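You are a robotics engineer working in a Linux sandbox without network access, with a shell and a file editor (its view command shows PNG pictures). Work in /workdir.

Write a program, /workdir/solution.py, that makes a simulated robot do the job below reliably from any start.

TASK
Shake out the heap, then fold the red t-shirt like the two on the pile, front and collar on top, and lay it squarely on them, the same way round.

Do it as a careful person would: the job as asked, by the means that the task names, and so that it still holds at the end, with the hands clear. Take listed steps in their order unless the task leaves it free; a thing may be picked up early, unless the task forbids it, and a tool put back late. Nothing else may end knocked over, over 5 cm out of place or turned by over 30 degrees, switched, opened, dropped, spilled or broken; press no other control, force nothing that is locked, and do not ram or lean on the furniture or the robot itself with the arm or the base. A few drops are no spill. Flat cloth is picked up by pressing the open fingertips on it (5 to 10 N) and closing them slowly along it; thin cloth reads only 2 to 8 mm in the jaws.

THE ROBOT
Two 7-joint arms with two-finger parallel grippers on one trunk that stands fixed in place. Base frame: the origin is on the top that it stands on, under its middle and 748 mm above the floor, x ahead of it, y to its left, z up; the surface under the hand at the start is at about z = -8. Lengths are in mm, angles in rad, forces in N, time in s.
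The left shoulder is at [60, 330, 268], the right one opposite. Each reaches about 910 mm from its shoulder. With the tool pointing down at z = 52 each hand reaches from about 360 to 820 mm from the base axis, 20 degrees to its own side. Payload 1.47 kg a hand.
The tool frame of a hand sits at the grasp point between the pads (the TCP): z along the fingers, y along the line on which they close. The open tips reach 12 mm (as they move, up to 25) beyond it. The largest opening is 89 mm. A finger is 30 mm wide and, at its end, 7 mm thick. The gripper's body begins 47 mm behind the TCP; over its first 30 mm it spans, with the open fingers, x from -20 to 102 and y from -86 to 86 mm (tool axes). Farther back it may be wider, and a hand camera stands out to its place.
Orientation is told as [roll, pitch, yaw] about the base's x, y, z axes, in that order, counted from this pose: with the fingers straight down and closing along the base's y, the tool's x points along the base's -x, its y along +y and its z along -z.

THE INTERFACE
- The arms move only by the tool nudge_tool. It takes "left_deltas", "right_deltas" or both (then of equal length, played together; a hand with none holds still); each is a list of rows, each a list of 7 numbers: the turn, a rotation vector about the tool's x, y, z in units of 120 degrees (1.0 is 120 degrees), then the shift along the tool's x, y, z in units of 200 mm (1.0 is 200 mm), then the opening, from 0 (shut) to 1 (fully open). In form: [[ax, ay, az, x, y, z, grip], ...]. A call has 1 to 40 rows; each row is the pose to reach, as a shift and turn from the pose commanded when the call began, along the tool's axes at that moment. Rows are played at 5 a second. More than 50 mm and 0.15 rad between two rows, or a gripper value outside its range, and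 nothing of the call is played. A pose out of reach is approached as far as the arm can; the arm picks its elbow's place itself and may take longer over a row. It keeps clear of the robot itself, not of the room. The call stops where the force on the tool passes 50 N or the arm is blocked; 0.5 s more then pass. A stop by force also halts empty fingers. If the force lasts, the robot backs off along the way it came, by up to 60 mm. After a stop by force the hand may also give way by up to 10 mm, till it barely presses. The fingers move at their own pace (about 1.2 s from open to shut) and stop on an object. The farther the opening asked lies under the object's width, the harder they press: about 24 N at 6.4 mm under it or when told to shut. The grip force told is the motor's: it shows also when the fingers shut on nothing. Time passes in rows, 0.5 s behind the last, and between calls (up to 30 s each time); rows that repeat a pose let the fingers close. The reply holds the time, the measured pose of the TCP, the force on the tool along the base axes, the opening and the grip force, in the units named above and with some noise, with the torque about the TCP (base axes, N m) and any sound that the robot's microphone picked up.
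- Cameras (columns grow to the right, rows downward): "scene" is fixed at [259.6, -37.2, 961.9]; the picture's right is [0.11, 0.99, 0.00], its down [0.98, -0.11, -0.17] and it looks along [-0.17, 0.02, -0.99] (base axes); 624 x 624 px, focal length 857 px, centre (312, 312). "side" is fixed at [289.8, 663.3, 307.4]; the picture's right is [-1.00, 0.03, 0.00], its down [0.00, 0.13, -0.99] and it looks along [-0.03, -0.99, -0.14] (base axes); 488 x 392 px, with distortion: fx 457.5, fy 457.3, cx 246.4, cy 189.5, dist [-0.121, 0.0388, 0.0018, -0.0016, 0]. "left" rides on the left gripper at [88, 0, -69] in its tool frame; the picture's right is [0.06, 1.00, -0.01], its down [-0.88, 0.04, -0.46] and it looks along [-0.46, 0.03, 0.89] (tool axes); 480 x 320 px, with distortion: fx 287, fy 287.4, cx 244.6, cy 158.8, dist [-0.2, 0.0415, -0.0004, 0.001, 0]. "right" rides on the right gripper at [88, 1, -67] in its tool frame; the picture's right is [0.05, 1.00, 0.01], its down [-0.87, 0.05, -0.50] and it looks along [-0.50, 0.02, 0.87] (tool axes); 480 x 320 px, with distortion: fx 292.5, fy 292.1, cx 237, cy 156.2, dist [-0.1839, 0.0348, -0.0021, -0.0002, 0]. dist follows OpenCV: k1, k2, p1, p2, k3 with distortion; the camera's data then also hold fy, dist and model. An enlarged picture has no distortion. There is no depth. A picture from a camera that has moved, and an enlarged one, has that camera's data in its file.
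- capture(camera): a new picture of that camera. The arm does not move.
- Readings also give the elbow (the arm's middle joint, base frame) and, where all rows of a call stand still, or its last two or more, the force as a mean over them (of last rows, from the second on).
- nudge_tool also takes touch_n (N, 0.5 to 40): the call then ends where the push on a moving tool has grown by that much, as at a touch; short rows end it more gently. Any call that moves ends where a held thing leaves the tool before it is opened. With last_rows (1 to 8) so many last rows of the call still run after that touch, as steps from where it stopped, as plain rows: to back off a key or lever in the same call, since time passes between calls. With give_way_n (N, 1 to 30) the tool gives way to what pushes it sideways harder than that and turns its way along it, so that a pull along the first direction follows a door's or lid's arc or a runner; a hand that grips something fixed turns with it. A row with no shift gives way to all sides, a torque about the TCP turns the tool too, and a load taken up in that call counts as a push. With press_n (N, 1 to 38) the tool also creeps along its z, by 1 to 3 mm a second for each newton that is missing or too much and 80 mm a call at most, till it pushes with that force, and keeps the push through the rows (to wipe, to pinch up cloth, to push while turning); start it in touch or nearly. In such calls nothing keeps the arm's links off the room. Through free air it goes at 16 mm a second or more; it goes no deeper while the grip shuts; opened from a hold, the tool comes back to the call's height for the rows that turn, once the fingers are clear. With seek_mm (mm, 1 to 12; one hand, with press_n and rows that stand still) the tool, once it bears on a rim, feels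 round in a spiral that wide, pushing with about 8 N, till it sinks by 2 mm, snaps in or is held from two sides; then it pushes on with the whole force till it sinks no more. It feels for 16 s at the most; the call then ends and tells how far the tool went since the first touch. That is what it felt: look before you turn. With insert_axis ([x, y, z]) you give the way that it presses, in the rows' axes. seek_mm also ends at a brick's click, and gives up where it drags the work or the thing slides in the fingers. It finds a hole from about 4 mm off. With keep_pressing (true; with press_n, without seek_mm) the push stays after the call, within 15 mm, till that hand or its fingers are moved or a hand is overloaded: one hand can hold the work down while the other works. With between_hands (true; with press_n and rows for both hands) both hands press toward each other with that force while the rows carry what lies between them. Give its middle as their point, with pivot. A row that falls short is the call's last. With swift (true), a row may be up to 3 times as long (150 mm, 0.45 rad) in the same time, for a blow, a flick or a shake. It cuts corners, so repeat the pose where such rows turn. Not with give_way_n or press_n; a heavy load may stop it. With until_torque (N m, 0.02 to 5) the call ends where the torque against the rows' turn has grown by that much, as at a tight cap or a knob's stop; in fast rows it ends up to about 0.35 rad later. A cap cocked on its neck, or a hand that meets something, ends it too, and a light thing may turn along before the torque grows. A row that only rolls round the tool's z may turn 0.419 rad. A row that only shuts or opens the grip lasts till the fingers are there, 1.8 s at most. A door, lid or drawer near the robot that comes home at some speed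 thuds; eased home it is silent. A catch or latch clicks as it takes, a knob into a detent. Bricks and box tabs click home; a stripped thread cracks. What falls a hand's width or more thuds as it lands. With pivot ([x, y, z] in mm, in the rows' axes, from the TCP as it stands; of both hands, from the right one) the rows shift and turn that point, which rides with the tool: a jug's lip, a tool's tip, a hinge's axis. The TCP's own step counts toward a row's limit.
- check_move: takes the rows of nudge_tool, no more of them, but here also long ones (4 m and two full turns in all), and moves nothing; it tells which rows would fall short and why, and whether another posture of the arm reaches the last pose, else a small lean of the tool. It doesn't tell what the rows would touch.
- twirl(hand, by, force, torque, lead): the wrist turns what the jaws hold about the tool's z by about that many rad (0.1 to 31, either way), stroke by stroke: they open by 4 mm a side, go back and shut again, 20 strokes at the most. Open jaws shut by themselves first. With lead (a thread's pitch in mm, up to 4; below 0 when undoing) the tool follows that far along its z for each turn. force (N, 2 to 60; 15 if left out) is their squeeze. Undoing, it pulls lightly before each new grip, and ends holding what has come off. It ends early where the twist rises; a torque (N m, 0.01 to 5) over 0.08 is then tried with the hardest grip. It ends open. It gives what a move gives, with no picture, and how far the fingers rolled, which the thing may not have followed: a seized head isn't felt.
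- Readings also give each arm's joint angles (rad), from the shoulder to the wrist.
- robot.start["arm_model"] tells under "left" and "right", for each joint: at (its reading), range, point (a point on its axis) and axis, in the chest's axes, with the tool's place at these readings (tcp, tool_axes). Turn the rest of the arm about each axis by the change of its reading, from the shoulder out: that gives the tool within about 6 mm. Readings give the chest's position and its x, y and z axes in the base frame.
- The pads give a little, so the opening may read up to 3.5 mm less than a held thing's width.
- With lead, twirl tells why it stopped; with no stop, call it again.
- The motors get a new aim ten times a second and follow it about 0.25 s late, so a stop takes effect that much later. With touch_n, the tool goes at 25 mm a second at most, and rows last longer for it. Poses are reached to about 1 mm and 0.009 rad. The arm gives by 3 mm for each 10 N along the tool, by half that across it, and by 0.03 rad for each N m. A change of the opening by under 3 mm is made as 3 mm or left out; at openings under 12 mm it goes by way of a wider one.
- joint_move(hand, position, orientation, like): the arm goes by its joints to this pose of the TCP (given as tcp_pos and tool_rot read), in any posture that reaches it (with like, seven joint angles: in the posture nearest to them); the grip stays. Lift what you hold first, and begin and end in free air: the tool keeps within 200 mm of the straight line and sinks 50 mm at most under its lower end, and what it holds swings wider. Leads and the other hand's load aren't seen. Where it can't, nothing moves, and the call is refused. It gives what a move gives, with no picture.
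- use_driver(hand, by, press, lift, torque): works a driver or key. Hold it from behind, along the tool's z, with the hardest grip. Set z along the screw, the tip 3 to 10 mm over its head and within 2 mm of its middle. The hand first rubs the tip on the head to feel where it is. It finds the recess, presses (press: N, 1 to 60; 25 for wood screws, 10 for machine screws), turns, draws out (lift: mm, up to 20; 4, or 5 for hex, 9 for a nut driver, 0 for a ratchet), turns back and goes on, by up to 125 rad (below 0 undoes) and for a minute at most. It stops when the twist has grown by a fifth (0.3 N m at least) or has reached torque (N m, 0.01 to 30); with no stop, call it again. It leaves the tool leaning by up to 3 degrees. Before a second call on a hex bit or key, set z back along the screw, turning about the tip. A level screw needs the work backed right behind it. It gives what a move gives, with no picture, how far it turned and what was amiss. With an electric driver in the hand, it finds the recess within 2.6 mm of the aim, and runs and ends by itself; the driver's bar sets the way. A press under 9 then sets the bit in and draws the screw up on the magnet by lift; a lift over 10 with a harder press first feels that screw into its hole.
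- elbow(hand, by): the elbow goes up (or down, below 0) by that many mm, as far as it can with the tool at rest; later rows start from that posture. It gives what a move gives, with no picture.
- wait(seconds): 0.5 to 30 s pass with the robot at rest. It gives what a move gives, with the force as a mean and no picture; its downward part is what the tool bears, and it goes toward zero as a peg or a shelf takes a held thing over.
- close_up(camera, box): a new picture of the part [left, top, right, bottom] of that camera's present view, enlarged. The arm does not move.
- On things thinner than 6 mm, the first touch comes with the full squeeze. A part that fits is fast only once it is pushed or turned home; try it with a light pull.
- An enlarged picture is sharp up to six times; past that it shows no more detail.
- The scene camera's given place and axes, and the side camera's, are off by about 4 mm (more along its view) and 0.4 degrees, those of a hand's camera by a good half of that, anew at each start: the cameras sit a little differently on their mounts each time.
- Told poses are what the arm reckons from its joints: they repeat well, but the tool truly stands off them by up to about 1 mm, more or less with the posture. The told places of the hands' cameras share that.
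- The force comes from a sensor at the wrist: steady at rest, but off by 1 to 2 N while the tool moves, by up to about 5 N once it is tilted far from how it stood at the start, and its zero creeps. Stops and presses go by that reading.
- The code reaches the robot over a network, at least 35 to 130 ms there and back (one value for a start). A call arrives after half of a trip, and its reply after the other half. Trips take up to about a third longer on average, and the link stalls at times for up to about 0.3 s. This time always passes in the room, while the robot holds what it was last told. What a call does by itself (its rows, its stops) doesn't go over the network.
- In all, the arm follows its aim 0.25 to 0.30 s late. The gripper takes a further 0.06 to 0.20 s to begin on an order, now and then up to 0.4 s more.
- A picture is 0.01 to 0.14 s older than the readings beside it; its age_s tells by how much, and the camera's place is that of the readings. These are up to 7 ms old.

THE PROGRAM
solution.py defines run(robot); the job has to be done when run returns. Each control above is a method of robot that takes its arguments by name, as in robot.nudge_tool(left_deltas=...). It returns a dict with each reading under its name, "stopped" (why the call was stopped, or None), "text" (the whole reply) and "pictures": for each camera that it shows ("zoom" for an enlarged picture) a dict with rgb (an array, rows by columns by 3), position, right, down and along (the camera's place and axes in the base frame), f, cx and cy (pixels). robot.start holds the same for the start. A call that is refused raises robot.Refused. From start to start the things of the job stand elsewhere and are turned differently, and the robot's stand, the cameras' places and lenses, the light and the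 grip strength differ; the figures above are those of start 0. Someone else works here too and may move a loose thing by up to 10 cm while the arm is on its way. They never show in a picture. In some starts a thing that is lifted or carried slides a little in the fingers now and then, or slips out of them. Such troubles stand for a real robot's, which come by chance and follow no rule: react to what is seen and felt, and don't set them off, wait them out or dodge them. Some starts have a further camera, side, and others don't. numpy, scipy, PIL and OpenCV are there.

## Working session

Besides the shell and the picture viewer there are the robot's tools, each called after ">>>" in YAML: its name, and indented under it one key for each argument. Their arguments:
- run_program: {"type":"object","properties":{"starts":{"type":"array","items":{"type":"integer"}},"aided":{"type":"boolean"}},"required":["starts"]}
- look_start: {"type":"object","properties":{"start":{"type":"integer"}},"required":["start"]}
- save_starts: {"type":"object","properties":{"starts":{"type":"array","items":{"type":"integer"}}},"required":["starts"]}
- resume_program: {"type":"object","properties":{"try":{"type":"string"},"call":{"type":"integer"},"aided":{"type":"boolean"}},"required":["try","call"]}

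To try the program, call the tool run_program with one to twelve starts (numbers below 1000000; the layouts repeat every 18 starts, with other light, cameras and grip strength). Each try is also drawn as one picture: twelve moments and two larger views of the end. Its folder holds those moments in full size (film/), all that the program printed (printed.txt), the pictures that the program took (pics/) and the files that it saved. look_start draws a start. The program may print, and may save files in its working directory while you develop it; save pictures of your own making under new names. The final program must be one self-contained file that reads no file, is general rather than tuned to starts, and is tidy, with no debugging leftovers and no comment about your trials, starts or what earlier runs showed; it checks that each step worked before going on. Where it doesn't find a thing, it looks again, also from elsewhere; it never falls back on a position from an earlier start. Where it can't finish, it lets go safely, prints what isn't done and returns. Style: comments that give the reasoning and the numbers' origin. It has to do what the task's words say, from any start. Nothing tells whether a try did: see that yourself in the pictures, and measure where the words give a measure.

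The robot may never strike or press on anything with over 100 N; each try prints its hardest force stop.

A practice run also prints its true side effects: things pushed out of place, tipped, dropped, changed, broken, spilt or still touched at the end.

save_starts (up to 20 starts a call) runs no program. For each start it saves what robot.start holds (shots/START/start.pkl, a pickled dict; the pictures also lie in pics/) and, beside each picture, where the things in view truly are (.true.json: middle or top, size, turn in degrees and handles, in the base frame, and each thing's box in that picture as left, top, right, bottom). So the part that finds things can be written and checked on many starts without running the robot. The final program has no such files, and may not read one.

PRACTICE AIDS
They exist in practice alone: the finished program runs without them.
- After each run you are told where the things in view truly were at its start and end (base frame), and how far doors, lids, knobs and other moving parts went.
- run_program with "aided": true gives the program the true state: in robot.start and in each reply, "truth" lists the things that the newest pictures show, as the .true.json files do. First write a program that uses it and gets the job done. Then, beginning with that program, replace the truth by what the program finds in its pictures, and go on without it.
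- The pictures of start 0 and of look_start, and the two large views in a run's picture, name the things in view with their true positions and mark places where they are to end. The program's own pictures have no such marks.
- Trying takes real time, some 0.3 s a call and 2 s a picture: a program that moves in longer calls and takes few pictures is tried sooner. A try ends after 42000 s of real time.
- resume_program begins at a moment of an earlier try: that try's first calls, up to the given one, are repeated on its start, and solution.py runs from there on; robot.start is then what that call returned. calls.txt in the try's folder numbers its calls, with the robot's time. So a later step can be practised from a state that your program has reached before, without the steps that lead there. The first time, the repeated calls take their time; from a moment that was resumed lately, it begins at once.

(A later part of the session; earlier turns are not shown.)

```bash
cd /workdir; sed -n 250,480p src/c_arm.py
```

```text
    poses at those that it reaches with ease."""
    ways = [(hand, [station.choices(hand, turn * PI, room) for station in stations])
            for hand in HANDS for turn in range(-1, 4)]
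    hand, way = min(ways, key=lambda way: sum(min(choices.cost[0], 100) for choices in way[1]))
    easy = [choices for choices in way if choices.cost[0] < 50]
    cost = sum(choices.cost[0] for choices in easy) + UNSAFE * (len(way) - len(easy))
    return cost, hand, [choices.poses[0] for choices in easy]


def stand_off(poses, room, up):
    """Poses above these, in air free enough for the joints to take their own way from there."""
    offsets = [np.zeros(2)] + [size * heading(k * PI / 4) for size in (40, 80) for k in range(8)]
    left, right = (Choices(hand, np.array([shifted(poses[hand], by, up) for by in offsets]),
                           norm(np.array(offsets)) / 200, room, spare=50) for hand in HANDS)
    table = left.beside(right)
    i, j = np.unravel_index(table.argmin(), table.shape)
    return {"left": left.poses[i], "right": right.poses[j]}


# ---------------------------------------------------------------- moving

class Arms:
    """Moves the hands through poses. Rows count from the pose last commanded, so that pose is
    kept here and drawn towards the readings whenever the hand bears no load."""

    def __init__(self, robot, room):
        self.robot, self.room = robot, room
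        self.reading = robot.start
        self.pose = {h: self.measured(h, robot.start[h + "_gripper_width"]) for h in HANDS}
        self.trail = []         # the pairs of poses passed since the last pinch

    def measured(self, hand, opening):
        tcp = np.array(self.reading[hand + "_tcp_pos"], float)
        turn = Rotation.from_euler("xyz", self.reading[hand + "_tool_rot"])
        up = turn.apply([0, 0, 1])
        lean = up[:2] / np.sinc(np.arccos(min(1.0, up[2])) / PI)
        yaw = angle_of((Rotation.from_rotvec([lean[1], -lean[0], 0]) * turn).apply([1, 0, 0]))
        # The last joint reads 0 with the camera facing away from the shoulder.
        near = (angle_of(tcp + HAND_LENGTH * up - SHOULDER[hand]) + PI
                + SIDE[hand] * self.reading[hand + "_joint angles"][6])
        pose = np.array([0, 0, 0, near + wrap(yaw - near), lean[0], lean[1], min(opening, FULL_OPEN)])
        pose[:3] = tcp - tcp_offset(pose, tool_axes(pose))
        return pose

    def width(self, hand):
        return self.reading[hand + "_gripper_width"]

    def force(self, hand):
        return np.array(self.reading[hand + "_force"], float)

    def rows(self, paths):
        rows = {}
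        for hand, path in paths.items():
            poses = np.array([self.pose[hand], *path])
            axes = tool_axes(poses)
            tcp = poses[:, :3] + tcp_offset(poses, axes)
            turns = Rotation.from_matrix(axes[0].T @ axes[1:]).as_rotvec() / np.radians(120)
            grips = np.clip(poses[1:, 6:] / FULL_OPEN, 0, 1)
            rows[hand + "_deltas"] = np.hstack([turns, (tcp[1:] - tcp[0]) @ axes[0] / 200, grips]).tolist()
        return rows

    def can(self, paths):
        try:
            return "would fall short" not in self.robot.check_move(**self.rows(paths))["text"]
        except self.robot.Refused:
            return False

    def play(self, paths, **options):
        """One call, a row for each pose. Tells whether the hands got to the last one."""
        self.reading = self.robot.nudge_tool(**self.rows(paths), **options)
        arrived = not self.reading["stopped"]
        for hand, path in paths.items():
            seen = self.measured(hand, path[-1][6])
            error = seen - path[-1]
            error[3] = wrap(error[3])
            if "press_n" in options:
                self.pose[hand] = shifted(seen, up=-0.3 * options["press_n"])    # it gives 0.3 mm/N
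            elif self.reading["stopped"] or norm(error[:3]) > 8 or norm(error[3:6]) > 0.07:
                self.pose[hand] = seen
                arrived = False
            else:
                self.pose[hand] = seen - error * (0.7 if norm(self.force(hand)) < 2 else 1.0)
        return arrived

    def move(self, paths, stride=45.0):
        """Go through the poses on straight lines, `stride` mm to a row (one figure, or one for
        each leg). A row that falls short ends its call, so the rest is then tried again."""
        legs = len(next(iter(paths.values())))
        rows, at = {hand: [] for hand in paths}, {hand: self.pose[hand] for hand in paths}
        for leg, pace in enumerate(np.broadcast_to(stride, legs)):
            change = {hand: paths[hand][leg] - at[hand] for hand in paths}
            count = int(np.ceil(max(max(1, norm(c[:3]) / pace, np.hypot(c[3], norm(c[4:6])) / 0.12)
                                    for c in change.values())))
            for hand in paths:
                rows[hand] += [at[hand] + change[hand] * k / count for k in range(1, count + 1)]
                at[hand] = paths[hand][leg]
        misses = 0
        while rows[hand]:
            count, lagging = self.safe_rows({h: rows[h][:40] for h in paths})
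            part = {h: rows[h][:count] for h in paths}
            trouble = None
            if not self.play(part, swift=misses > 0):
                off = sum(norm((np.array(part[h]) - self.pose[h]) * [1, 1, 1, 200, 200, 200, 0]) for h in paths)
                count, misses = off.argmin() + 1, misses + 1
                trouble = self.trouble() or (Setback("an arm fell short") if off.min() > 45 or misses > 8 else None)
                lagging = max(paths, key=lambda h: norm(self.reading[h + "_elbow"] - arm_shape(h, self.pose[h])[0][ELBOW]))
            self.trail += [{**self.pose, **{h: part[h][k] for h in paths}} for k in range(count - bool(trouble))]
            if trouble:
                raise trouble
            if lagging:
                with contextlib.suppress(self.robot.Refused):
                    self.reading = self.robot.elbow(hand=lagging, by=150)
            rows = {h: rows[h][count:] for h in paths}

    def trouble(self):
        """What stopped the last call. Cloth that was only pressed on also counts as held, so its
        leaving open fingers is no trouble."""
        reason = self.reading["stopped"]
        if reason and "left the tool" in reason:
            return Missed(reason) if min(pose[6] for pose in self.pose.values()) == 0 else None
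        return reason and Setback(reason)

    def safe_rows(self, paths):
        """The controller moves the joints as little as it can, so an elbow lags behind and sinks
        to one side. Gives how many rows can run before that brings it near a wall, the mast or
        the other arm, and whose elbow has then to be raised."""
        joints = {hand: np.array(self.reading[hand + "_joint angles"]) for hand in HANDS}
        for count, poses in enumerate(zip(*paths.values()), 1):
            for hand, pose in zip(paths, poses):
                joints[hand] = self.step_joints(hand, joints[hand], pose)
            real = {hand: self.balls(hand, joints[hand][None]) for hand in HANDS}
            ideal = {**real, **{hand: arm_shape(hand, pose[None])[0] for hand, pose in zip(paths, poses)}}
            lags = {hand: norm(real[hand] - ideal[hand]).max() for hand in HANDS}
            if count > 1 and max(lags.values()) > 30 and self.hazard(**real) > self.hazard(**ideal) + 5:
                return count, max(lags, key=lags.get)
        return count, None

    def hazard(self, left, right, spare=0.0):
        both = np.concatenate([left, right])
        gap = min(arms_gap(left, right).min(), trunk_gap(both, MAST_BALLS).min())
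        return self.room.cost(both, spare).max() + limit(-gap, 35)

    def clear_poses(self, paths):
        """Through how many of their poses the arms keep clear of the room and of each other."""
        shapes = [arm_shape(hand, np.array(paths[hand]))[0] for hand in HANDS]
        return np.cumprod([self.hazard(left[None], right[None]) < UNSAFE for left, right in zip(*shapes)]).sum()

    def step_joints(self, hand, joints, pose):
        goal = tool_axes(pose)
        for _ in range(2):
            (points,), (axes,) = self.links(hand, joints[None])
            jacobian = np.hstack([np.cross(axes[:7], points[7] - points[:7]) / 1000, axes[:7]]).T
            error = np.r_[(pose[:3] + tcp_offset(pose, goal) - points[7]) / 1000,
                          Rotation.from_matrix(goal @ axes[7:]).as_rotvec()]
            joints = joints + np.linalg.pinv(jacobian, 0.002) @ error
        return joints

    def open_wide(self):
        """Open fingers hide the least from a hand's camera."""
        if min(pose[6] for pose in self.pose.values()) < FULL_OPEN - 3:
            self.move({hand: [shifted(pose, opening=FULL_OPEN)] for hand, pose in self.pose.items()})

    def links(self, hand, postures):
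        """For each posture, points on the joints' axes and the TCP; those axes and the tool's."""
        model = self.robot.start["arm_model"][hand]
        angles = postures - model["at"]
        points = np.tile(np.array([*model["point"], model["tcp"]]) + [0, 0, SHOULDER[hand][2]], (len(angles), 1, 1))
        axes = np.tile(np.array([*model["axis"], *model["tool_axes"]], float), (len(angles), 1, 1))
        for k in range(7):
            turn = Rotation.from_rotvec(-axes[:, k] * angles[:, [k]]).as_matrix()
            points[:, k + 1:] = (points[:, k + 1:] - points[:, [k]]) @ turn + points[:, [k]]
            axes[:, k + 1:] = axes[:, k + 1:] @ turn
        return points, axes

    def balls(self, hand, postures):
        points, axes = self.links(hand, postures)
        return arm_balls(hand, points[:, 3], -SIDE[hand] * axes[:, 4], points[:, 5], points[:, 7],
                         axes[:, 7], axes[:, 8], axes[:, 9])

    def routes(self, hand, pose):
        """(cost, poses) by which the joints can get there, best first. Their way bulges, so a
        stretched or folded arm may have to take a middling posture before it swings round."""
        now, other = (np.array(self.reading[h + "_joint angles"]) for h in (hand, OTHER[hand]))
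        obstacle = self.balls(OTHER[hand], other[None])
        bearings = np.clip(-SIDE[hand] * np.array([now[0] + now[2], arm_shape(hand, pose)[1][0], 0]), -1, 1)
        vias = [shifted(resting(hand, bearing), opening=pose[6]) for bearing in bearings]
        routes = []
        for poses in [[pose], [*vias[:2], pose]] + [[via, pose] for via in vias]:
            joints = [now] + [arm_shape(hand, p)[1] for p in poses]
            balls = self.balls(hand, np.concatenate([np.linspace(a, b, 12) for a, b in zip(joints, joints[1:])]))
            routes.append((self.hazard(balls, obstacle, spare=25) + 3 * len(poses), poses))
        return sorted(routes, key=lambda item: item[0])

    def swing(self, hand, pose):
        """One move by the joints. Tells whether the controller found a way."""
        axes, joints = tool_axes(pose), arm_shape(hand, pose)[1]
        if abs(joints - self.reading[hand + "_joint angles"]).max() < 0.02:
            return True
        try:
            self.reading = self.robot.joint_move(
                hand=hand, position=(pose[:3] + tcp_offset(pose, axes)).tolist(), like=joints.tolist(),
                orientation=Rotation.from_matrix(axes * [-1, 1, -1]).as_euler("xyz").tolist())
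        except self.robot.Refused:
            return False
        self.pose[hand] = self.measured(hand, pose[6])
        if self.reading["stopped"]:
            raise Setback(self.reading["stopped"])
        return True

    def swing_round(self, hand, pose):
        routes = self.routes(hand, pose)
        say('   route', hand, [round(c) for c, _ in routes])  #D
        return any(all(self.swing(hand, via) for via in poses) for cost, poses in routes if cost < routes[0][0] + AWKWARD)

    def reach(self, goals):
        """Go through free air by the joints, which also puts the elbows up, as the plans expect.
        The hand with the clearer way goes first."""
        goals = {hand: shifted(pose, opening=self.pose[hand][6]) for hand, pose in goals.items()}
        while goals:
            order = sorted(goals, key=lambda hand: self.routes(hand, goals[hand])[0][0])
            arrived = next((hand for hand in order if self.swing_round(hand, goals[hand])), None)
            if arrived:
                del goals[arrived]
            else:
                self.move({order[0]: [goals.pop(order[0])]})
```

```bash
cd /workdir; sed -n 1,330p src/d_plan.py
```

```text
# ---------------------------------------------------------------- planning the handling
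# Limp cloth stays flat only between two hands, so every step is a pair of Grips and a pair of
# tracks: pinch, carry, let go.

class Grip:
    """A pinch across an edge: one fingertip lands `gap` outside it, the other `bite` inside.
    The outer one does the travelling, so the cloth farther in stays where it is."""

    def __init__(self, edge, out, bite, gap):
        self.out, self.jaw, self.opening = out, angle_of(out), bite + gap
        self.middle = edge + out * (gap - bite) / 2
        self.held = edge - out * (bite - 3)

    def press(self, z, tilt=0.0):
        return Station(self.middle, z, self.jaw, self.opening, pressing=True, tilt=tilt)


def edge_grip(outline, inside, out, bite, gap=8.0):
    """The Grip on the edge that lies along `out` from a place, be that edge ragged or aslant."""
    reach = outline.reach(inside + np.outer([-10, 0, 10], left_of(out)), out)
    spread = min(reach.max() - reach[1], 12)
    return Grip(inside + (reach[1] + spread) * out, out, bite + spread, gap)


def end_grips(body, overs, bite, gap=8.0):
    return [edge_grip(body.outline, body.at(60.0, over), -body.up, bite, gap) for over in overs]


def hem_grips(body):
    return end_grips(body, np.array([1, -1]) * (body.width / 2 - 17), 24)


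Tip = collections.namedtuple("Tip", "place out bluntness")      # a square corner's bluntness is 0.25


def find_tips(outline, room):
    """The Tips of an outline, but for those on the pile: a pinch would take the yellow shirt along."""
    hull = cv2.convexHull(outline.edge.astype(np.float32))
    cloth = outline.grid.place(np.argwhere(outline.mask))
    tips = []
    for tip in cv2.approxPolyDP(hull, 4, True)[:, 0].astype(float):
        near = cloth[norm(cloth - tip) < 35]
        if room.off_pile(near.mean(0)) > 20:
            tips.append(Tip(tip, unit(tip - near.mean(0)), max(len(near) * outline.grid.cell ** 2 / (PI * 35 ** 2), 0.25)))
    return tips


def tip_pairs(tips, body, ends, width, chance):
    """Pairs of tips, most promising first: the aim is a hold by both sleeves, which squares the
    whole shirt. If its `body` is made out, they are the tips that stand out at its top. In a heap,
    sharp tips far apart are likely to be corners. Once it has hung from two `ends` (the newer one
    first), the tip that hung lowest is sure to be one; with one of those ends it should span the
    hem, or the sleeves, which are 1.5 times as wide. Some `chance` keeps this from going in circles."""
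    def merit(a, b):
        if body:
            return dot(a - b, body.across) + 0.5 * dot(a + b, body.up) + chance.uniform(0, 15)
        if ends is None:
            return norm(a - b)
        depth = abs(dot(a - ends[0], left_of(unit(ends[1] - ends[0]))))
        misfit = abs(norm(a - b) - np.array([0.95, 1.42]) * width).min()      # a pinched end stays rumpled
        return 2 * depth - (np.maximum(norm(ends - b), 50) + (0, 20)).min() - min(misfit, 80) + chance.uniform(0, 30)

    pairs = (itertools.combinations if ends is None and not body else itertools.permutations)(tips, 2)
    return sorted(((a, b) for a, b in pairs if norm(a.place - b.place) > 150),
                  key=lambda pair: 200 * sum(tip.bluntness for tip in pair) - merit(*(tip.place for tip in pair)))


def tip_grips(pair, bite):
    """Ways (handicap, Grips) to pinch two tips. Aslant, a hand can lean away from the trunk."""
    return [(15 * abs(np.array(slants)).sum(), [Grip(tip, heading(angle_of(out) + slant), bite, 0)
                                                for (tip, out, _), slant in zip(pair, slants)])
            for slants in itertools.product((0, 0.5, -0.5), repeat=2)]


TAUT, SINKING, HALF_DOWN, LETTING_GO = -9, -7, -5, -3       # Stations of a track, counted from its end


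def letting_go(xy, z, jaw, way, lean, sweep, rise):
    """The pinched edge stands up between the fingers. They open while moving on along `way`, so
    that the trailing one tips it over. Meanwhile they `rise` only enough to clear cloth ahead."""
    opening = 42
    return [Station(xy, z, jaw, 0, lean * way), Station(xy + sweep * way, z + rise, jaw, opening, lean * way),
            Station(xy + 1.25 * sweep * way, z + 55, jaw, opening, lean * way)]


def turning(places, heights, jaw, turn):
    """Stations on which two held points, given at its start and end, make a level turn as one."""
    start, end = np.array(places)
    half = (start[0] - start[1]) / 2
    shares = np.linspace(0, 1, 2 + int(max(abs(turn) / 0.7, norm(end - start).max() / 220)))
    return [[Station((1 - k) * start.mean(0) + k * end.mean(0) + side * norm(half) * heading(angle_of(half) + k * turn),
                     np.interp(k, [0, 1], heights), jaw[index] + k * turn) for k in shares]
            for index, side in enumerate((1, -1))]


def fold_track(grip, target, way, z, thickness, rise, sweep=40.0, pull=0.0):
    """Turn an edge over, if need be after pulling the whole shirt the other way. The arc is 3/4
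    as high as a half circle, which leaves the flap slack, so that it does not drag the rest; the
    hand tips over with it. One that took hold aslant winds up some cloth as it turns straight."""
    twist = wrap(angle_of(-way) - grip.jaw)
    start, travel, jaw = grip.held - pull * way, target - 11 * abs(twist) ** 3 * way - grip.held, grip.jaw + twist
    pulling = [Station(place, z + 14, grip.jaw) for place in (grip.held, start)] if pull else []
    arc = [Station(start + travel * (1 - np.cos(a)) / 2, z + thickness * a / PI + 0.375 * norm(travel) * np.sin(a),
                   np.interp(a, [0, 0.6 * PI], [grip.jaw, jaw]), lean=0.5 * way * a / PI)
           for a in np.linspace(0, PI, 6)[1:-1]]
    return [grip.press(z), *pulling, *arc, *letting_go(start + travel, z + thickness, jaw, way, 0.5, sweep, rise)]


def strip_widths(room):
    """At the hem and at the shoulders. The flaps open by some 2 mm each while the packet hangs,
    so the strip is folded that much narrower than the pile; its hem end, which will lie
    underneath and spread, more so."""
    return room.pile.width - np.array([13.0, 5.0])


def near_side(up):
    return -1 if left_of(up)[0] > 0 else 1


def first_crease(body, side, room):
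    """How far off the body's axis it is to lie, at the hem and at the shoulders, for hem and
    collar to be in the strip's middle. The light, open shirt follows the hands by 3 mm."""
    return strip_widths(room) / 2 + 3 + [0, 0.85 * side * collar_middle(body)]


def second_crease(body, side, room):
    along = np.linspace(0.08, 0.85, 24) * body.length
    level, slope, _ = fit_line(along, body.outline.reach(body.at(along), -side * body.across))
    return strip_widths(room) - level - slope * along[[0, -1]]


def side_folds(body, side, crease, room, pull=0.0):
    """Ways to fold one side in, sleeve and all. A hand that takes its corner aslant can lean
    another way, and so reach farther, but it twists the flap."""
    out = side * body.across
    shoulder = np.clip(body.top(side * (body.width / 2 + 19)) - 14, 0.76 * body.length, 0.86 * body.length)
    lowers = [(handicap, edge_grip(body.outline, body.corners[side] + 20 * (body.up - out),
                                   heading(slant) @ [out, -body.up], 24 / heading(slant).max()))
              for slant, handicap in ((0, 0), (0.7, 22), (1.2, 110))]
    uppers = [(0, edge_grip(body.outline, body.at(shoulder), out, 32)),
              (40, edge_grip(body.outline, body.at(shoulder - 22), out, 32)),
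              (90, edge_grip(body.outline, body.at(shoulder - 15, side * (body.width / 2 - 12)), unit(out + body.up), 32))]
    ways = []
    for pair in itertools.product(lowers, uppers):
        handicaps, grips = zip(*pair)
        targets = [g.held - 2 * (dot(g.held - body.hem, out) - line - 1) * out for g, line in zip(grips, crease)]
        # The hand at the shoulder has to clear the other sleeve.
        tracks = [fold_track(grip, target, -out, room.level, 11, rise, pull=pull)
                  for grip, target, rise in zip(grips, targets, (7, 16))]
        ways.append((sum(handicaps), (grips, tracks)))
    return ways


def hem_folds(body, room, holds=((0, 0), (0.6, 0), (0, 0.6), (1.1, 0), (0, 1.1))):
    """Ways to fold the strip in half, hem to collar. The turn of this pack takes up 12 mm. The
    collar's half is left short, since the pinch that lifts the packet rolls the fold on by half
    its bite. The `holds` tell how far aslant each corner may be taken."""
    def corner(side, slant):
        return edge_grip(body.outline, body.at(22.0, side * (body.width / 2 - 25)),
                         heading(slant) @ [-body.up, side * body.across], 28 / heading(slant).max())

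    ways = []
    for slants in holds:
        grips = list(map(corner, (1, -1), slants))
        for handicap, short, sweep in ((0, 15, 40), (20, 12, 22)):
            reach = 2 * (body.length - room.pile.length + short) - 12
            tracks = [fold_track(g, g.held + body.up * (reach - 2 * dot(g.held - body.hem, body.up)), body.up,
                                 room.level + 2, 18, 14, sweep) for g in grips]
            ways.append((handicap + 80 * max(slants) ** 2, (grips, tracks)))
    return ways


def laying(held, jaws, span, hang, tail, way, turn, room, doubt=0.0):
    """Tracks that take a hanging shirt from two places and lay it down along `way`, its lowest
    part at `tail`. The hands sink as fast as they advance, so that the cloth is neither dragged
    nor slack. It is expected to `hang` so far, or up to `doubt` farther."""
    half = np.outer([1, -1], heading(angle_of(held[0] - held[1]) + turn)) * span / 2
    z, top = room.level, room.pile_top + hang + doubt
    tracks = turning([held, tail - (25 + 0.4 * doubt) * way + half], [top + 25, top], jaws, turn)
    for jaw, track, end in zip(np.add(jaws, turn), tracks, tail + half):
        track += [Station(end + along * way, z + up, jaw)
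                  for along, up in ((10, hang), (45, hang - 25), (hang / 2 + 15, hang / 2), (hang - 15, 24))]
        track += letting_go(end + (hang + 3) * way, z + 6, jaw, way, 0.0, 36, 2)
    return tracks


def lay_tracks(grips, span, hang, tail, way, turn, room, doubt=0.0, pinch_at=None):
    """Lift the shirt clear by two Grips, turn it over the middle of its new place, draw the
    hands `span` apart there, and lay it down."""
    held, jaws = np.array([g.held for g in grips]), np.array([g.jaw for g in grips])
    half = np.outer([0.5, -0.5], heading(angle_of(held[0] - held[1]) + turn))
    middle = tail + way * hang / 2
    # Rise over the cloth, not over its edge, lest it be swept across the bench.
    inward = -np.mean([g.out for g in grips], 0) * hang / 2
    aloft = held + ((inward + middle - held.mean(0)) / 2 if pinch_at is None else inward)
    low, top = room.level if pinch_at is None else pinch_at, room.pile_top + hang + doubt + 25
    turns = turning([aloft, middle + half * norm(held[0] - held[1])], [top, top], jaws, turn)
    lays = laying(middle + half * span, jaws + turn, span, hang, tail, way, 0.0, room, doubt)
    return [[grip.press(low), Station(grip.held + 0.25 * inward, low + 0.3 * hang, grip.jaw),
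             *swing, lay[0], *lay[SINKING - 1:]] for grip, swing, lay in zip(grips, turns, lays)]


Stacking = collections.namedtuple("Stacking", "room overs cut shift sweep")


def stacking_tracks(stacking, jaw):
    """Lay the packet, which hangs from its fold with the collar down, on the pile from the
    collar's end. Where there is no room for that, the start is cut short or the whole is
    shifted. Some 30 mm of the packet's length are up between the fingers."""
    room, overs, cut, shift, sweep = stacking
    pile, z = room.pile, room.pile_top
    hang, end = pile.length - 10, 41 + shift
    path = [(hang - 12, hang + 32), (hang - 34, hang - 4), (hang - 78, hang - 36), (0.35 * hang, 0.45 * hang), (16, 33)]
    tracks = []
    for over in overs:
        tracks.append([Station(pile.at(end + min(along, hang - 12 - cut * (1 + 0.15 * k)), over), z + up, jaw)
                       for k, (along, up) in enumerate(path)]
                      + letting_go(pile.at(end, over), z + 13, jaw, -pile.up, 0.5, sweep, 16))
    return tracks


def best_cost(tracks, room, begun=None):
    return next(plan_tracks(tracks, room, begun))[0]


def cheapest(options, *costs, usual=0.0, seconds=4.0):
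    """Of (handicap, option) pairs, the (total, option) with the least handicap plus costs. Costs
    are worked out one by one, always for the option that leads. With each that is still unknown
    taken to be `usual`, a good option is followed up before all others have been begun. After
    `seconds` of computing that guess rises, so that an awkward option will do; after thrice that
    time it soars, so that the search ends even if all options are bad."""
    totals, done = np.array([handicap for handicap, _ in options], float), np.zeros(len(options), int)
    begun = time.thread_time()
    while True:
        late = (time.thread_time() - begun) / seconds
        guess = usual + min(late ** 8, AWKWARD) + (late / 3) ** 8
        k = (totals + guess * (len(costs) - done)).argmin()
        if done[k] == len(costs):
            return totals[k], options[k][1]
        totals[k] += costs[done[k]](options[k][1])
        done[k] += 1


def easiest(ways, room, stations=None):
    """The (cost, (grips, tracks)) of the best way to do a step, judged by its first `stations`."""
    return cheapest(ways, lambda way: best_cost([track[:stations] for track in way[1]], room))


def stackings(room):
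    """Ways (handicap, Stacking) to lay a packet on the pile, the best first."""
    wide = room.pile.width / 2 - 28
    return [((a + b) / 3 + excess(cut, 7) + abs(shift) + (40 - sweep) / 3,
             Stacking(room, (wide - a, b - wide), cut, shift, sweep))
            for a, b, cut, shift, sweep in itertools.product((0, 18), (0, 18), (0, 14, 28), (0, 8, -8), (40, 30, 20))]


def stacking_cost(stacking):
    return best_cost(stacking_tracks(stacking, angle_of(stacking.room.pile.up)), stacking.room)


def carry(packet, stacking):
    """Lift the face-down packet by its fold and lay it down the other way, which turns it over.
    Gives the cost, the Grips and the tracks."""
    room = stacking.room
    overs = np.array(stacking.overs) - (2, -2)     # so that the fold is drawn taut
    grips = end_grips(packet, -overs, 31, 12)
    held, jaw = np.array([g.held for g in grips]), grips[0].jaw
    turn = wrap(angle_of(room.pile.up) - jaw)
    ends = stacking_tracks(stacking, jaw + turn)
    start, z = [track[0].pose[:2] for track in ends], ends[0][0].pose[2]
    hang = room.pile.length - 10
    middles = turning([held + 0.55 * hang * packet.up, start], [z, z], [jaw, jaw], turn)
    # The hands tilt, so that the outer fingertip is on the bench while the inner one is on the packet.
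    tracks = [[g.press(room.level, 0.3), Station(g.held + 0.12 * hang * packet.up, room.level + 0.3 * hang, jaw),
               *middle[:-1], *end] for g, middle, end in zip(grips, middles, ends)]
    return best_cost(tracks, room), grips, tracks


# Half outlines, in lengths and half widths, and the mm that each point wants to keep from other
# things: 25 for fingertips, less where cloth only lies.
SHIRT_SHAPE = np.array([[0, 0.3, 25], [0, 1, 25], [0.2, 1, 10], [0.4, 1, 10], [0.62, 1, 10], [0.68, 1.33, -10],
                        [0.83, 1.18, 20], [0.9, 0.9, 10], [0.95, 0.56, 15], [1, 0.3, 15], [1, 0, 15]])
OBLONG = np.array([[0, 0, 25], [0, 1, 25], [0.5, 1, 25], [1, 1, 25], [1, 0, 25]])


def figure(shape, hem, up, width, length):
    both = np.vstack([shape, shape[::-1] * [1, -1, 1]])[:, :2] * [length, width / 2]
    return np.asarray(hem)[..., None, :] + both @ np.array([up, left_of(up)])


def crowding(shape, hem, up, width, length, room):
    """What it costs to lay a figure there. Cloth clings to cloth and snags on loose things, so
    these and the pile count the most."""
    rim = figure(shape, hem, up, width, length)
    inside = (rim[..., ::2, :] + rim.mean(-2, keepdims=True)) / 2
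    fine = np.linspace(rim, np.roll(rim, 1, -2), 4, endpoint=False)
    nearest, on_feet = (off(fine).min((0, -1)) for off in (room.off_things, off_feet))
    wanted = np.r_[shape[:, 2], shape[::-1, 2]]
    return (excess(wanted - room.margin(rim), 7).sum(-1) + excess(25 - room.margin(inside), 7).sum(-1)
            + excess(35 - room.off_pile(rim), 3.5).sum(-1) + excess(25 - nearest, 1.4) + excess(-8 - on_feet, 2))


def off_centre(places):
    """How far places lie from where both arms work best: 1 at the rim of that oval."""
    return norm((places - (360, 0)) / (70, 200))


def free_places(shape, width, length, room, handicap):
    """Ways (handicap, (hem, up)) to lay a figure on the bench. Of places within 25 mm of each
    other only the best is kept."""
    middles = Grid((380, 0), (160, 340), 10.0).places().reshape(-1, 2)
    options = []
    for up in heading(np.radians(np.arange(0, 360, 10))):
        hems = middles - up * length / 2
        costs = crowding(shape, hems, up, width, length, room) + off_centre(middles) ** 2 + handicap(up)
        for _ in range(20):
            best = costs.argmin()
            options.append((costs[best], (hems[best], up)))
            costs[norm(hems - hems[best]) < 25] = np.inf
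    return options


def plan_shifting(body, turns, margin, *costs):
    """The cheapest (cost, (by, turn)) of moving folded cloth over the bench, within a `margin`."""
    shifts, options = Grid((0, 0), 300, 20.0).places().reshape(-1, 2), []
    for turn in turns:
        handicaps = norm(shifts) / 3 + 40 * abs(turn)
        for k in (0.25, 0.5, 0.75, 1):
            up = heading(angle_of(body.up) + k * turn)
            rims = figure(OBLONG, body.outline.middle + k * shifts - up * body.length / 2, up, body.width, body.length)
```

```bash
cd /workdir; sed -n 330,520p src/d_plan.py
```

```text
            rims = figure(OBLONG, body.outline.middle + k * shifts - up * body.length / 2, up, body.width, body.length)
            handicaps = handicaps + excess(20 * k - margin(rims), 4).sum(-1)
        options += [(cost, (by, turn)) for cost, by in zip(handicaps, shifts) if cost < UNSAFE or not by.any()]
    return cheapest(options, *costs, usual=15, seconds=20)


def sliding(packet, by, turn, room):
    """The Stations on which two pressed fingertips shift and turn the packet, which is some 18 mm
    thick. They bear ahead of its middle, since it is too limp to be pushed."""
    return [Station(packet.outline.middle + k * by + 45 * heading(angle_of(by) + (k - 0.5) * turn), room.level + 28,
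                    angle_of(by) + PI / 2 + (k - 0.5) * turn, 85, pressing=True) for k in (0, 0.5, 1)]


def plan_sliding(packet, stacking):
    """The (cost, (by, turn)) that brings the packet to where it can be carried from, even if it
    ends a little askew."""
    def carrying(askew, way):
        return carry(packet.moved(way[0], way[1] + askew), stacking)[0] / 3

    room = stacking.room
    return plan_shifting(packet, np.linspace(-1.2, 1.2, 9), room.margin,
                         lambda way: single_handed(sliding(packet, *way, room), room)[0],
                         *(functools.partial(carrying, askew) for askew in (0.1, -0.1, 0)))


def pushing(pile, by, room):
    """The Nudges that push the pile by its lowest shirt, in line with its middle, and back off.
    The other shirts ride on that one."""
    way = unit(by)
    out = min((pile.up, -pile.up, pile.across, -pile.across), key=lambda side: dot(side, way))
    edge = pile.outline.middle - pile.outline.reach(pile.outline.middle, -way) * way + 2 * out
    return [Nudge(edge + share * by + off * out, room.level + 3 + up, out) for share, off, up in (
        (0, 35, 20), (0, 35, 0), (0, 0, 0), (0.33, 0, 0), (0.67, 0, 0), (1, 0, 0), (1, 35, 0), (1, 45, 80))]


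def plan_fetching(room, packet_middle=(-999, 0)):
    """Where the pile has to be for both hands to work on it with ease, which is mostly where it
    lies. Gives the shift to there and the Stacking."""
    def margin(places):         # the packet is under 300 mm across
        return np.minimum(room.grid.read(room.margins, places, -99), norm(places - packet_middle) - 150)

    def push_cost(pile, by):        # pushed aslant, it would turn
        nudges, slant = pushing(pile, by, room), abs(wrap(angle_of(by) - angle_of(pile.up), PI / 2))
        return (single_handed(nudges, room.with_pile(None))[0] + excess(slant - 0.2, 0.03)
                + excess(50 - off_feet(np.array([nudge.pose[:2] for nudge in nudges])).min(), 0.5))

    def moved(by):
        return stackings(room.with_pile(room.pile.moved(by)))

    cost, stacking = cheapest(stackings(room), stacking_cost, seconds=8)
    say('stacking', cost, stacking[1:])  #D
    if cost > AWKWARD / 2:
        # Cramped hands would crease the packet, so their cost counts thrice.
        least, (by, _) = plan_shifting(room.pile, [0.0], margin, lambda way: push_cost(room.pile, way[0]),
                                       lambda way: 3 * stacking_cost(moved(way[0])[0][1]),
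                                       lambda way: push_cost(room.pile.moved(way[0]), -way[0]))
        say('fetching', least, by)  #D
        if least < min(3 * cost, UNSAFE):
            return by, cheapest(moved(by), stacking_cost)[1]
    if cost > UNSAFE:
        raise Impossible("the pile cannot be reached with both hands")
    return np.zeros(2), stacking


def pulled(hem, up, pull):
    return hem + pull * near_side(up) * left_of(up), up


def with_pulls(handicap, place, width, length, room):
    """Options (handicap, (hem, up, pull)). The hands cannot work as near to a wall as the shirt
    can lie, but can pull it off by the side that is folded first."""
    return [(handicap + (pull and 25 + pull / 2 + 0.4 * crowding(SHIRT_SHAPE, *pulled(*place, pull), width, length, room)),
             (*place, pull)) for pull in (0, 30, 55, 80)]


def folding_costs(width, length, stacking, room, stations=None, body=None):
    """For each step of folding and stacking, a function that tells what it costs the arms if
    the shirt lies at (hem, up) and is pulled so far. Unless its body is seen, it is sketched."""
    def sketch(hem, up, shape, wide, long):
        end = hem + (length - long) * up
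        if body and shape is SHIRT_SHAPE:
            return body.moved(hem - body.hem)
        grid = Grid(hem + up * length / 2, 250, 3.0, up)
        cells = (figure(shape, end, up, wide, long) - grid.origin) @ grid.axes.T / grid.cell
        mask = cv2.fillPoly(np.zeros(grid.shape, np.uint8), [cells[:, ::-1].round().astype(np.int32)], 1)
        return Body(Outline(grid, mask > 0), end, up, wide)

    def sides(hem, up, which, pull):
        return side_folds(sketch(hem, up, SHIRT_SHAPE, width, length), which * near_side(up), strip / 2, room, pull)

    def cost(ways):
        return easiest(ways, room, stations)[0]

    def carrying(place):        # a packet that lies badly can be slid, but must leave room for the pile
        packet = sketch(*pulled(*place), OBLONG, strip[1], length / 2)
        gap = stacking.room.off_pile(packet.outline.edge).min()
        return min(carry(packet, stacking)[0], EXTRA_STEP) + excess(30 - gap, 3)

    strip = strip_widths(room)
    return [lambda place: cost(sides(*pulled(*place), -1, 0)),
            lambda place: cost(hem_folds(sketch(*pulled(*place), OBLONG, strip[1], length), room, [(0, 0)])),
            lambda place: cost(sides(*place[:2], 1, place[2])), carrying]


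def opening_hang(span, width, length):
    """The wider a shirt is held, the less far it hangs: 2/3 of its length by its sleeves' ends."""
    return length * min(0.66 * 1.3 * width / span, 0.94)


def plan_opening(held, pointing, span, width, length, room, tracks, begun=None):
    """The (cost, tracks) that lay out a shirt which is held by two tips. These are mostly the
    sleeves' ends, so they should point against the pile's collar: the last lay turns the shirt
    over. Else it is laid the way the tips are `pointing`, so that they do not fold back."""
    def laid(place):
        turn = wrap(angle_of(left_of(place[1])) - angle_of(held[0] - held[1]), PI)
        return tracks(span, hang, *place, turn, room, doubt=30)

    def cramping(tail, way):
        """Quick to tell: the hands begin some 40 mm behind the tail, and have next to take its corners."""
        depth = (tail - 40 * way) @ room.ahead + span / 2 * abs(left_of(way) @ room.ahead)
        corners = tail + np.outer([0.5, -0.5], width * left_of(way))
        return room.walled * excess(depth + 10 - room.depth, 2) + excess(100 - off_feet(corners).min(), 3.5)

    hang = opening_hang(span, width, length)
    ahead = unit(left_of(held[0] - held[1]))
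    ahead *= np.sign(dot(ahead, pointing))
    wide = max(span / width, 1.0) + 0.05
    shape = np.array([[0.1, 0.3, 25], [0.1, 1, 35], [0.4, 1, 20], [0.7, 1.1, 10],
                      [1.08, wide, 25], [1.08, 0.7, 10], [1.08, 0.25, 10]])
    options = free_places(shape, width, hang, room,
                          lambda up: 20 + 20 * dot(up, room.pile.up) + 20 * up[1] ** 2 + 25 * (dot(up, ahead) < 0))
    cost, place = cheapest([(handicap + cramping(*place), place) for handicap, place in options],
                           lambda place: best_cost(laid(place), room, begun), usual=8)
    say('opening', cost, place, norm(held[0] - held[1]))  #D
    return cost, laid(place)


def plan_unstacking(packet, room):
    """Grips and tracks that take the packet off the pile again. These level, narrow pinches in
    its thick end do not get down to the yellow shirt."""
    z = room.pile_top + 8
    ways = [(inset + abs(a - b) / 2, end_grips(packet, (packet.width / 2 - a, b - packet.width / 2), inset + 28, 2 - inset))
            for inset in (0, 25, 50) for a, b in ((22, 22), (22, 44), (44, 22))]
    grips = cheapest(ways, lambda pair: best_cost([[grip.press(z)] for grip in pair], room))[1]
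    span, hang = norm(grips[0].held - grips[1].held), packet.length - dot(grips[0].held - packet.hem, packet.up)

    def tracks(place):
        turn = wrap(angle_of(place[1]) - grips[0].jaw, PI)
        return lay_tracks(grips, span, hang, *place, turn, room, 2 * (packet.length - hang), z)

    places = free_places(OBLONG, 1.6 * packet.width, 1.3 * packet.length, room, lambda up: 0)
    _, best = cheapest(places, lambda place: best_cost([track[3:] for track in tracks(place)], room), usual=20)
    return grips, tracks(best)


def plan_spreading(grips, flip, width, length, stacking, room, spoilt=()):
    """The (cost, tracks) of laying a shirt, held by its hem, where it can best be folded, and
    rather not along a way in which it has landed `spoilt`. If the arms cannot turn it that far at
    once, it is turned as far as they can."""
    def handicap(up):
        return 8 + 8 * dot(up, room.pile.up) + 10 * up[1] ** 2 + 50 * sum(norm(up - way) < 0.1 for way in spoilt)

    def tracks(hem, up):
        turn = wrap(angle_of(up if flip else -up) - grips[0].jaw)
        span = norm(grips[0].held - grips[1].held) + 10         # taut, so that the hem does not sag
        return lay_tracks(grips, span, length - 20, hem + (length + 5) * up, -up, turn, room)

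    def too_far(place):
        return dot(place[1] if flip else -place[1], grips[0].out) < -0.35      # 110 degrees cross the arms

    def moving(place):
        return 0 if too_far(place) else best_cost(tracks(*place[:2]), room)

    def landed(cost, turn, place):      # it lands up to 4 degrees askew and 8 mm off
        hem, up, pull = place
        return min(cost((hem + 8 * room.ahead, heading(angle_of(up) + turn), pull)) / 2, UNSAFE)

    spots = free_places(SHIRT_SHAPE, width, length, room, handicap)
    places = [option for cost, spot in spots
              for option in with_pulls(cost + EXTRA_STEP * too_far(spot), spot, width, length, room)]
    pinching, (*folding, _) = (folding_costs(width, length, stacking, room, stations) for stations in (1, None))
    askew = [functools.partial(landed, step, turn) for step in folding for turn in (0.07, -0.07)]
    cost, place = cheapest(places, *pinching, lambda place: min(moving(place), EXTRA_STEP), *askew, usual=8, seconds=50)
    say('goal', cost, place)  #D
    if too_far(place) or moving(place) > EXTRA_STEP:
        nearer = [(own + 100 * norm(spot[1] - place[1]), spot) for own, spot in spots if not too_far(spot)]
        cost, place = cost - EXTRA_STEP, cheapest(nearer, moving, usual=8, seconds=10)[1]
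        say('spreading', flip, cost, place)  #D
    return cost, tracks(*place[:2])
```

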